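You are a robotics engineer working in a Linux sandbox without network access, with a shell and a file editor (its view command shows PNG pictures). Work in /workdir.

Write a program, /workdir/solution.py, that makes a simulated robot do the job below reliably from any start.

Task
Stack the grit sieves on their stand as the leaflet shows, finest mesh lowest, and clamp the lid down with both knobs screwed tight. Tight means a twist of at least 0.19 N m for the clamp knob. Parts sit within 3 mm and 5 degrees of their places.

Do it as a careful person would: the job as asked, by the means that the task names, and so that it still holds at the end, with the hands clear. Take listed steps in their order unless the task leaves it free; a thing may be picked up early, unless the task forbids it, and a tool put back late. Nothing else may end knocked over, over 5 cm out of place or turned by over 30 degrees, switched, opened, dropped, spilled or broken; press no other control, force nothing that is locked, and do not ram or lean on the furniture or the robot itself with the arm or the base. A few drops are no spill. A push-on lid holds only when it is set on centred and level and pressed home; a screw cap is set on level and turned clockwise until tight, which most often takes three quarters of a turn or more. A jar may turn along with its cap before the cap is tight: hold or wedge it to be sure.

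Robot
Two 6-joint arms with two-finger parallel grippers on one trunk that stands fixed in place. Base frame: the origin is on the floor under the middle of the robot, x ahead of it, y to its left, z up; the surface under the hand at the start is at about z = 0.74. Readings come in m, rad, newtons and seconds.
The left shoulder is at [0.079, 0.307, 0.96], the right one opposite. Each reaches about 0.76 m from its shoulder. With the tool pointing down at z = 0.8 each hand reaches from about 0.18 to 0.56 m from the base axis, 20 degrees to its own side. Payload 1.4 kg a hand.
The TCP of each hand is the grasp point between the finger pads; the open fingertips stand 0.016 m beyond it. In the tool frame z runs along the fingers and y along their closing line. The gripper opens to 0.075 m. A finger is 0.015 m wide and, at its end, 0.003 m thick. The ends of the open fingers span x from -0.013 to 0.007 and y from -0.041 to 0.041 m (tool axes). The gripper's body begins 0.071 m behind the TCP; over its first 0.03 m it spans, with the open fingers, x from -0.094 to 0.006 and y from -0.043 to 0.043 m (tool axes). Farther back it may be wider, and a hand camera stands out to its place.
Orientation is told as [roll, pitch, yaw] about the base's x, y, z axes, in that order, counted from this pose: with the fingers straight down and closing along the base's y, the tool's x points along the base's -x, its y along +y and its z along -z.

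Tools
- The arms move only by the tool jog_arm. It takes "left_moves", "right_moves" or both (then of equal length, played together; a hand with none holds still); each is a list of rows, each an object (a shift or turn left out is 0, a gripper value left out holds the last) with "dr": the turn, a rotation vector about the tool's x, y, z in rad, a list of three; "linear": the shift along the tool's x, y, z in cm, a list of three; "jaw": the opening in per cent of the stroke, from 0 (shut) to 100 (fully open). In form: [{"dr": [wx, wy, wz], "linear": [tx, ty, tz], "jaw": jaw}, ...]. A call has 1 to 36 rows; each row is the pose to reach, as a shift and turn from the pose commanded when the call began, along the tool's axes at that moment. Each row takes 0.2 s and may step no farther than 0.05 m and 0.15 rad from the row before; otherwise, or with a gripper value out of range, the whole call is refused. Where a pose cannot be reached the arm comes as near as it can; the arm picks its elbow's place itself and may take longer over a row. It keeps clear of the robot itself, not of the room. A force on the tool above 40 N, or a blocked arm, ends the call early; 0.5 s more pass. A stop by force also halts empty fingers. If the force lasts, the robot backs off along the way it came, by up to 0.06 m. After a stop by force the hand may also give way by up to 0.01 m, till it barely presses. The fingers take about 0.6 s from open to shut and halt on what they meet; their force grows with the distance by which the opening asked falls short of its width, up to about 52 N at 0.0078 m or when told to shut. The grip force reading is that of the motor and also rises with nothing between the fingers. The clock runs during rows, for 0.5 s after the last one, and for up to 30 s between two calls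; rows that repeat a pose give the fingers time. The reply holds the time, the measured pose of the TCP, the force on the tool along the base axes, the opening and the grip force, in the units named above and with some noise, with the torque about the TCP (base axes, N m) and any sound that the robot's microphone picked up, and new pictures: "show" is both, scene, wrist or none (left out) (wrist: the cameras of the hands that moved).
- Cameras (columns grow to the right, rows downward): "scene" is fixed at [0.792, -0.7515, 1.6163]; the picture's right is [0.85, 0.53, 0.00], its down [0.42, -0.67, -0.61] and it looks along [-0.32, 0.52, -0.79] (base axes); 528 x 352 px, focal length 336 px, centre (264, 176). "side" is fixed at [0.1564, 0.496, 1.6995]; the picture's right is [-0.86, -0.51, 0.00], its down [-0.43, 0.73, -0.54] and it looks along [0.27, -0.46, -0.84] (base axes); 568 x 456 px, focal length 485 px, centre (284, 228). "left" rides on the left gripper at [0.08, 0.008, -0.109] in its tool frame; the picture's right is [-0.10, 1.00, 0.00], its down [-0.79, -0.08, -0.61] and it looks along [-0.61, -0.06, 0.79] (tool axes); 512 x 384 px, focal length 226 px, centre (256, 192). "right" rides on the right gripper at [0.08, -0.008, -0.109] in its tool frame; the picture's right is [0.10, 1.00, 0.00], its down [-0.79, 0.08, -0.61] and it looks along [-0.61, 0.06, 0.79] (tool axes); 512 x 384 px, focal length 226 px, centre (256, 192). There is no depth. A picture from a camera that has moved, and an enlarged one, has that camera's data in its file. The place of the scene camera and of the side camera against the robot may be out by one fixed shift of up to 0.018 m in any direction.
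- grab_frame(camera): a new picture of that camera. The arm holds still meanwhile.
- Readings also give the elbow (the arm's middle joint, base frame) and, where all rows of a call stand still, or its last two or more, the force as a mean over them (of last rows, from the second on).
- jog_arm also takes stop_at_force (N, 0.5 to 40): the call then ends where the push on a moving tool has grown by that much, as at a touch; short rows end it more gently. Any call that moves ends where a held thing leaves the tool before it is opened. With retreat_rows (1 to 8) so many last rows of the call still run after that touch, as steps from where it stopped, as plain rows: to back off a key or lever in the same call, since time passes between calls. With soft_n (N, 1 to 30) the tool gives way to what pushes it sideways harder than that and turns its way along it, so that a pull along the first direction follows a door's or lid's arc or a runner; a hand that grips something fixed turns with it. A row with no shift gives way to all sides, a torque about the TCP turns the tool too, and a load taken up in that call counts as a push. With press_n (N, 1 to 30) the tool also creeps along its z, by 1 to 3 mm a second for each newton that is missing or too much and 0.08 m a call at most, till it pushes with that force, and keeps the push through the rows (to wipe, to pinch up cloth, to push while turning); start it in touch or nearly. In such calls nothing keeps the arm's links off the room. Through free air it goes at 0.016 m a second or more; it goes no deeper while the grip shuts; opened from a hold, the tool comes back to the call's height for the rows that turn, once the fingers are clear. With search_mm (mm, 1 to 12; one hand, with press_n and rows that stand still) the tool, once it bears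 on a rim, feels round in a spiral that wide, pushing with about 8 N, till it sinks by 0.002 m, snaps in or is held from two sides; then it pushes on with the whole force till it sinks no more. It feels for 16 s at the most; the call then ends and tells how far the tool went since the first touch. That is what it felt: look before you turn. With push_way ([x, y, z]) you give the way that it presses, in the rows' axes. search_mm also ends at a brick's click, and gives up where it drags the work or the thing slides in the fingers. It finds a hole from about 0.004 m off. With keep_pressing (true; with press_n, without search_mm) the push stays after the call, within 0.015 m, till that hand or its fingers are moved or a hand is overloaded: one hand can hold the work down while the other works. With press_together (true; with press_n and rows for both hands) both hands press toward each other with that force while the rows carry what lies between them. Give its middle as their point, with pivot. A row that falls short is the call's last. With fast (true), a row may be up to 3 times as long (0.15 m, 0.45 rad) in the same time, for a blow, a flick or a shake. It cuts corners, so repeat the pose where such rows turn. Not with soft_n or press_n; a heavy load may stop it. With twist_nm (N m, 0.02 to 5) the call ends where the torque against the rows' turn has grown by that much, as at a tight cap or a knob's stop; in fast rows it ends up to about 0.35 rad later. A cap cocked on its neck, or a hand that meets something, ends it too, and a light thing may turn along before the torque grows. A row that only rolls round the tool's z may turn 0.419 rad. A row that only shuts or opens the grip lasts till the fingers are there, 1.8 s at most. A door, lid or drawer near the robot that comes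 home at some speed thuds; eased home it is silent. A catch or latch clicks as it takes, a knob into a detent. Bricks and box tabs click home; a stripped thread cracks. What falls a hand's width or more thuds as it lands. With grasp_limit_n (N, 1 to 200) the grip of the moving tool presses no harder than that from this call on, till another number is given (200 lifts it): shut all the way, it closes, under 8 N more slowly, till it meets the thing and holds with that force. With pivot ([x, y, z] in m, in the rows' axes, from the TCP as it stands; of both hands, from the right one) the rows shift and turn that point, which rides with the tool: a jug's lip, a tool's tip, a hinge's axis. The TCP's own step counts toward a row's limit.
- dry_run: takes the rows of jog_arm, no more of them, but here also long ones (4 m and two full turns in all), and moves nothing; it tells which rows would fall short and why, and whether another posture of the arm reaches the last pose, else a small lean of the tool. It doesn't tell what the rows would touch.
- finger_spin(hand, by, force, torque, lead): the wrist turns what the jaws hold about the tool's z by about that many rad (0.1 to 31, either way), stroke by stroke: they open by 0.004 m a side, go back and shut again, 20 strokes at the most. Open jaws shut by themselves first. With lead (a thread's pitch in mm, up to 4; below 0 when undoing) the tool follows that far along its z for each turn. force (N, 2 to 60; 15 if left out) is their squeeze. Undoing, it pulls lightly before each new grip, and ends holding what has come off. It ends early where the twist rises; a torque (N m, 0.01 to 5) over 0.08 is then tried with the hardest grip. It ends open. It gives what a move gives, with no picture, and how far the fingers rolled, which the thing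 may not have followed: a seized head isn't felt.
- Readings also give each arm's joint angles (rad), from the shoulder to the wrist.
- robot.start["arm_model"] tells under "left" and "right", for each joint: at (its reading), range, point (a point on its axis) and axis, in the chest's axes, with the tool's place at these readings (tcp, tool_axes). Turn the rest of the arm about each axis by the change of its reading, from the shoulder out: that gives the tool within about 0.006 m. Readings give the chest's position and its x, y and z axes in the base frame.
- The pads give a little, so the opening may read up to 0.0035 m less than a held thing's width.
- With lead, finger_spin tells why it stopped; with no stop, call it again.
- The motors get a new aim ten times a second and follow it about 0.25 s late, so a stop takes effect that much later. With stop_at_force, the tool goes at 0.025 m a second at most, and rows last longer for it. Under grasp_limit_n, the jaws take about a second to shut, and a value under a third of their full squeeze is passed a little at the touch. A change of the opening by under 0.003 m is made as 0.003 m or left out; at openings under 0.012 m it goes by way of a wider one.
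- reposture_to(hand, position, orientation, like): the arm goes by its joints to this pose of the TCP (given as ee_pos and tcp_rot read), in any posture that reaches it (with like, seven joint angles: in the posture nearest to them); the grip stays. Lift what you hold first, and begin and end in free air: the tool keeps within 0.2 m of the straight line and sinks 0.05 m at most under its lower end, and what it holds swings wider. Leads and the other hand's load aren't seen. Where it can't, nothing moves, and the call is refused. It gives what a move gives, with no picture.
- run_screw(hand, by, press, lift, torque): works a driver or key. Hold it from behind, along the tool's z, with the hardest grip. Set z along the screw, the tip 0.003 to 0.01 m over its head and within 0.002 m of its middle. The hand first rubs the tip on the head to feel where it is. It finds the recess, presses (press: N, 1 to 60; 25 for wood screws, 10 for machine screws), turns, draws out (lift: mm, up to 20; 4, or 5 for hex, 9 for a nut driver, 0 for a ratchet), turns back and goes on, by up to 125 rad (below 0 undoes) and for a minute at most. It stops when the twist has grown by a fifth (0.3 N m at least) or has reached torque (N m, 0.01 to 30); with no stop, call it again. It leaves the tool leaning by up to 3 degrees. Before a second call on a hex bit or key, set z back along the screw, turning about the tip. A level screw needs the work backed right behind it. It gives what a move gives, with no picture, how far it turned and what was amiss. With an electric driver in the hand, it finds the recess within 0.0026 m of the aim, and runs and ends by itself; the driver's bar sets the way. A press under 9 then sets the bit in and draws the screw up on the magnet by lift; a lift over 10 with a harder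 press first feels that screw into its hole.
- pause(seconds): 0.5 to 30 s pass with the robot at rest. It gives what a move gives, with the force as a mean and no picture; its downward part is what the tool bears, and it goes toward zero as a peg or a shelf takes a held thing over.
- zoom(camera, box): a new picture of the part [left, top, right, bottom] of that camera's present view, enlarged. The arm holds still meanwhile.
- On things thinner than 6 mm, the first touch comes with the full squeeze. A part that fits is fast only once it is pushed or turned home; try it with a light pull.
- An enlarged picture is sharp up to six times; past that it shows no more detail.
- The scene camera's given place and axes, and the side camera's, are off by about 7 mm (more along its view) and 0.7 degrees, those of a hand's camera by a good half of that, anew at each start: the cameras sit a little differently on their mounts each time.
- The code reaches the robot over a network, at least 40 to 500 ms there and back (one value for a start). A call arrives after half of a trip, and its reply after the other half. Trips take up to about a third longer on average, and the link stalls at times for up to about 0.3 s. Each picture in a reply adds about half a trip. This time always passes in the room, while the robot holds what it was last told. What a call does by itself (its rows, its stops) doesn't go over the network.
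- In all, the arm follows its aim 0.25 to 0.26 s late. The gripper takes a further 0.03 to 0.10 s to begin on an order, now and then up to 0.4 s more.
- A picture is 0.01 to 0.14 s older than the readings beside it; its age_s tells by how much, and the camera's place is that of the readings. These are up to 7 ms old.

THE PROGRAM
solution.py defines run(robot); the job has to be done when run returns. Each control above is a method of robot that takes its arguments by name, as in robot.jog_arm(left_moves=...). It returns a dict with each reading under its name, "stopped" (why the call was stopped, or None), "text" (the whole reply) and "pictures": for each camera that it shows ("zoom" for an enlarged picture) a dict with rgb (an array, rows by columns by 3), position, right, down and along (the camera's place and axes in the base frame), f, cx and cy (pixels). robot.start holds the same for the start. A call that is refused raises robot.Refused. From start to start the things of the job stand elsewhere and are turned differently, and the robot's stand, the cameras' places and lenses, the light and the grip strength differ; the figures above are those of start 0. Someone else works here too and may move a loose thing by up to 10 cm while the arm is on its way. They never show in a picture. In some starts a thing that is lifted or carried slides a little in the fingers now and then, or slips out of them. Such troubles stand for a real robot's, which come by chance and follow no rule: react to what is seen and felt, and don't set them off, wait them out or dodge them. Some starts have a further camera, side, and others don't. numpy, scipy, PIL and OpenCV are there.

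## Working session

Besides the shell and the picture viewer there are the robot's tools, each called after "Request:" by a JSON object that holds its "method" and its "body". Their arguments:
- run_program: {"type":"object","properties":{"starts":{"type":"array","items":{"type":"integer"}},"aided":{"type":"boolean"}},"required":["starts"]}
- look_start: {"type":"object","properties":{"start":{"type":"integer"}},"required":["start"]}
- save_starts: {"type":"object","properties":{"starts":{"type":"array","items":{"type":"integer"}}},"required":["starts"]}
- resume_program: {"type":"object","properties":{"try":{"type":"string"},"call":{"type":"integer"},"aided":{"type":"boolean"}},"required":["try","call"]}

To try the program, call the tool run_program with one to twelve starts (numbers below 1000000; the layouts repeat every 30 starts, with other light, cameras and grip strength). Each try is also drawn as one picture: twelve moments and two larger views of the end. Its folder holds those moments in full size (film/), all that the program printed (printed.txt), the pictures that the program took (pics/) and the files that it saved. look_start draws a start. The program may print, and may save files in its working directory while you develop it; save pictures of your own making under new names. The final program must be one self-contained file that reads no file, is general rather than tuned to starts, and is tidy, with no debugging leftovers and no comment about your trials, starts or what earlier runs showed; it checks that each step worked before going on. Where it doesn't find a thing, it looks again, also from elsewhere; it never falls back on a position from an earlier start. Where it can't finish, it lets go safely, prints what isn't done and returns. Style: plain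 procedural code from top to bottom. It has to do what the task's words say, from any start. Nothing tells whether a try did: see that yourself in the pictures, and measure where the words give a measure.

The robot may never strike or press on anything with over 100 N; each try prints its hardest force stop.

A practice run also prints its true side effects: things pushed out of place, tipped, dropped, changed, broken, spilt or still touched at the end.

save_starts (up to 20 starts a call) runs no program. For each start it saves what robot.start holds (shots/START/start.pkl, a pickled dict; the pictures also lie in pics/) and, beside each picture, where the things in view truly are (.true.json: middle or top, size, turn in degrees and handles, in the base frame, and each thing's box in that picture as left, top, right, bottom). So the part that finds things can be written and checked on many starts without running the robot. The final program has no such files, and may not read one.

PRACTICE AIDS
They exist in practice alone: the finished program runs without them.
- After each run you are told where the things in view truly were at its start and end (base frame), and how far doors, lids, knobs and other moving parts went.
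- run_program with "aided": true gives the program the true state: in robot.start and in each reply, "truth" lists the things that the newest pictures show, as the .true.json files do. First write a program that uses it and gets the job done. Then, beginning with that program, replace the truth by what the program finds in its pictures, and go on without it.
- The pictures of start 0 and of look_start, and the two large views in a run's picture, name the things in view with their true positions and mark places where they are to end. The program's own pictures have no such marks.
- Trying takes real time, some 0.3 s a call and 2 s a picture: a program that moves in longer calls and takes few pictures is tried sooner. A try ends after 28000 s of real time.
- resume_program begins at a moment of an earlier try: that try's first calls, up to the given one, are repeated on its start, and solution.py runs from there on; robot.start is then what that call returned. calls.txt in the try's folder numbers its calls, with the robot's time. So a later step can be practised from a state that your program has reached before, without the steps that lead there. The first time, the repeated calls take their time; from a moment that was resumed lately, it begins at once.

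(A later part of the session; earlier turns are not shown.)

View /tmp/m.png

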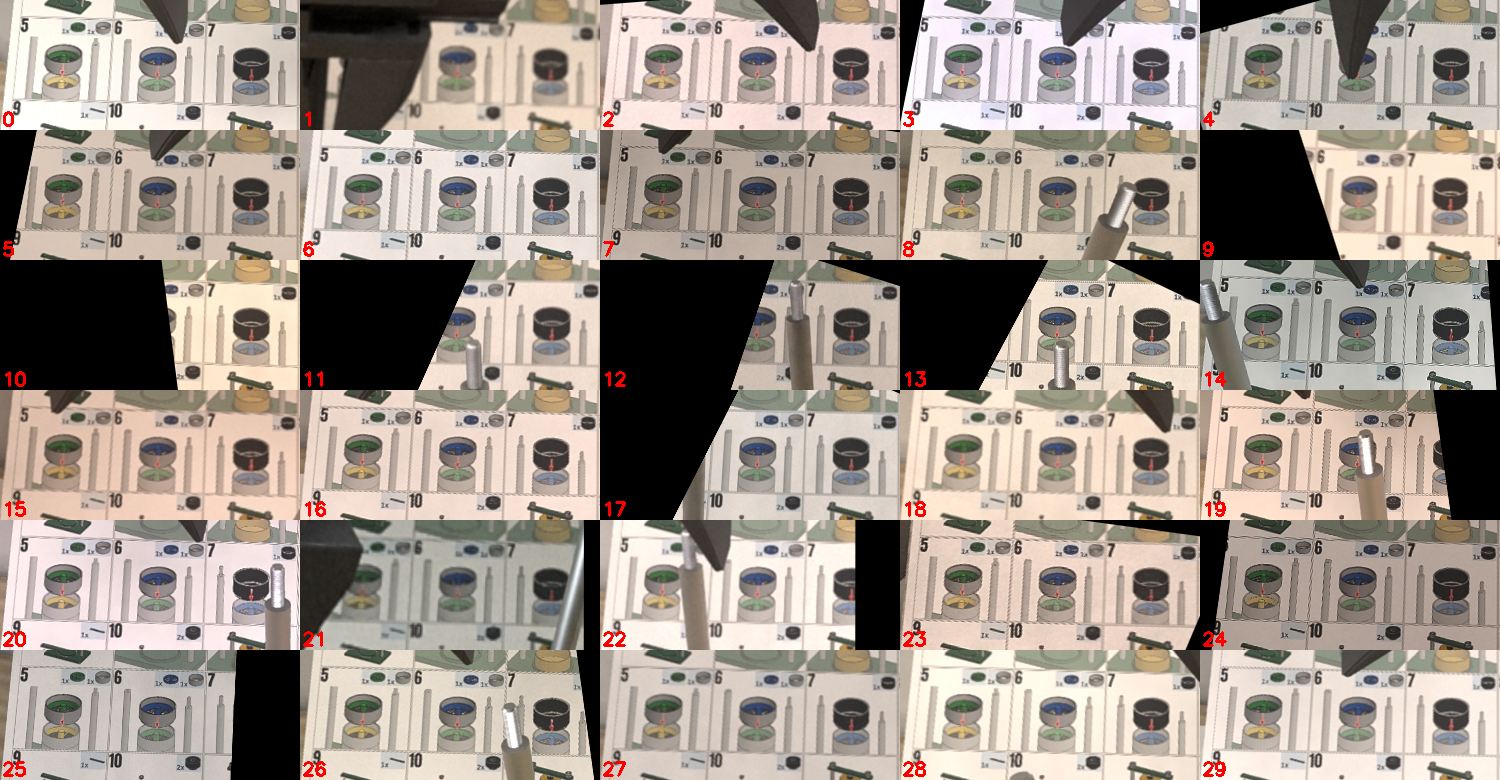

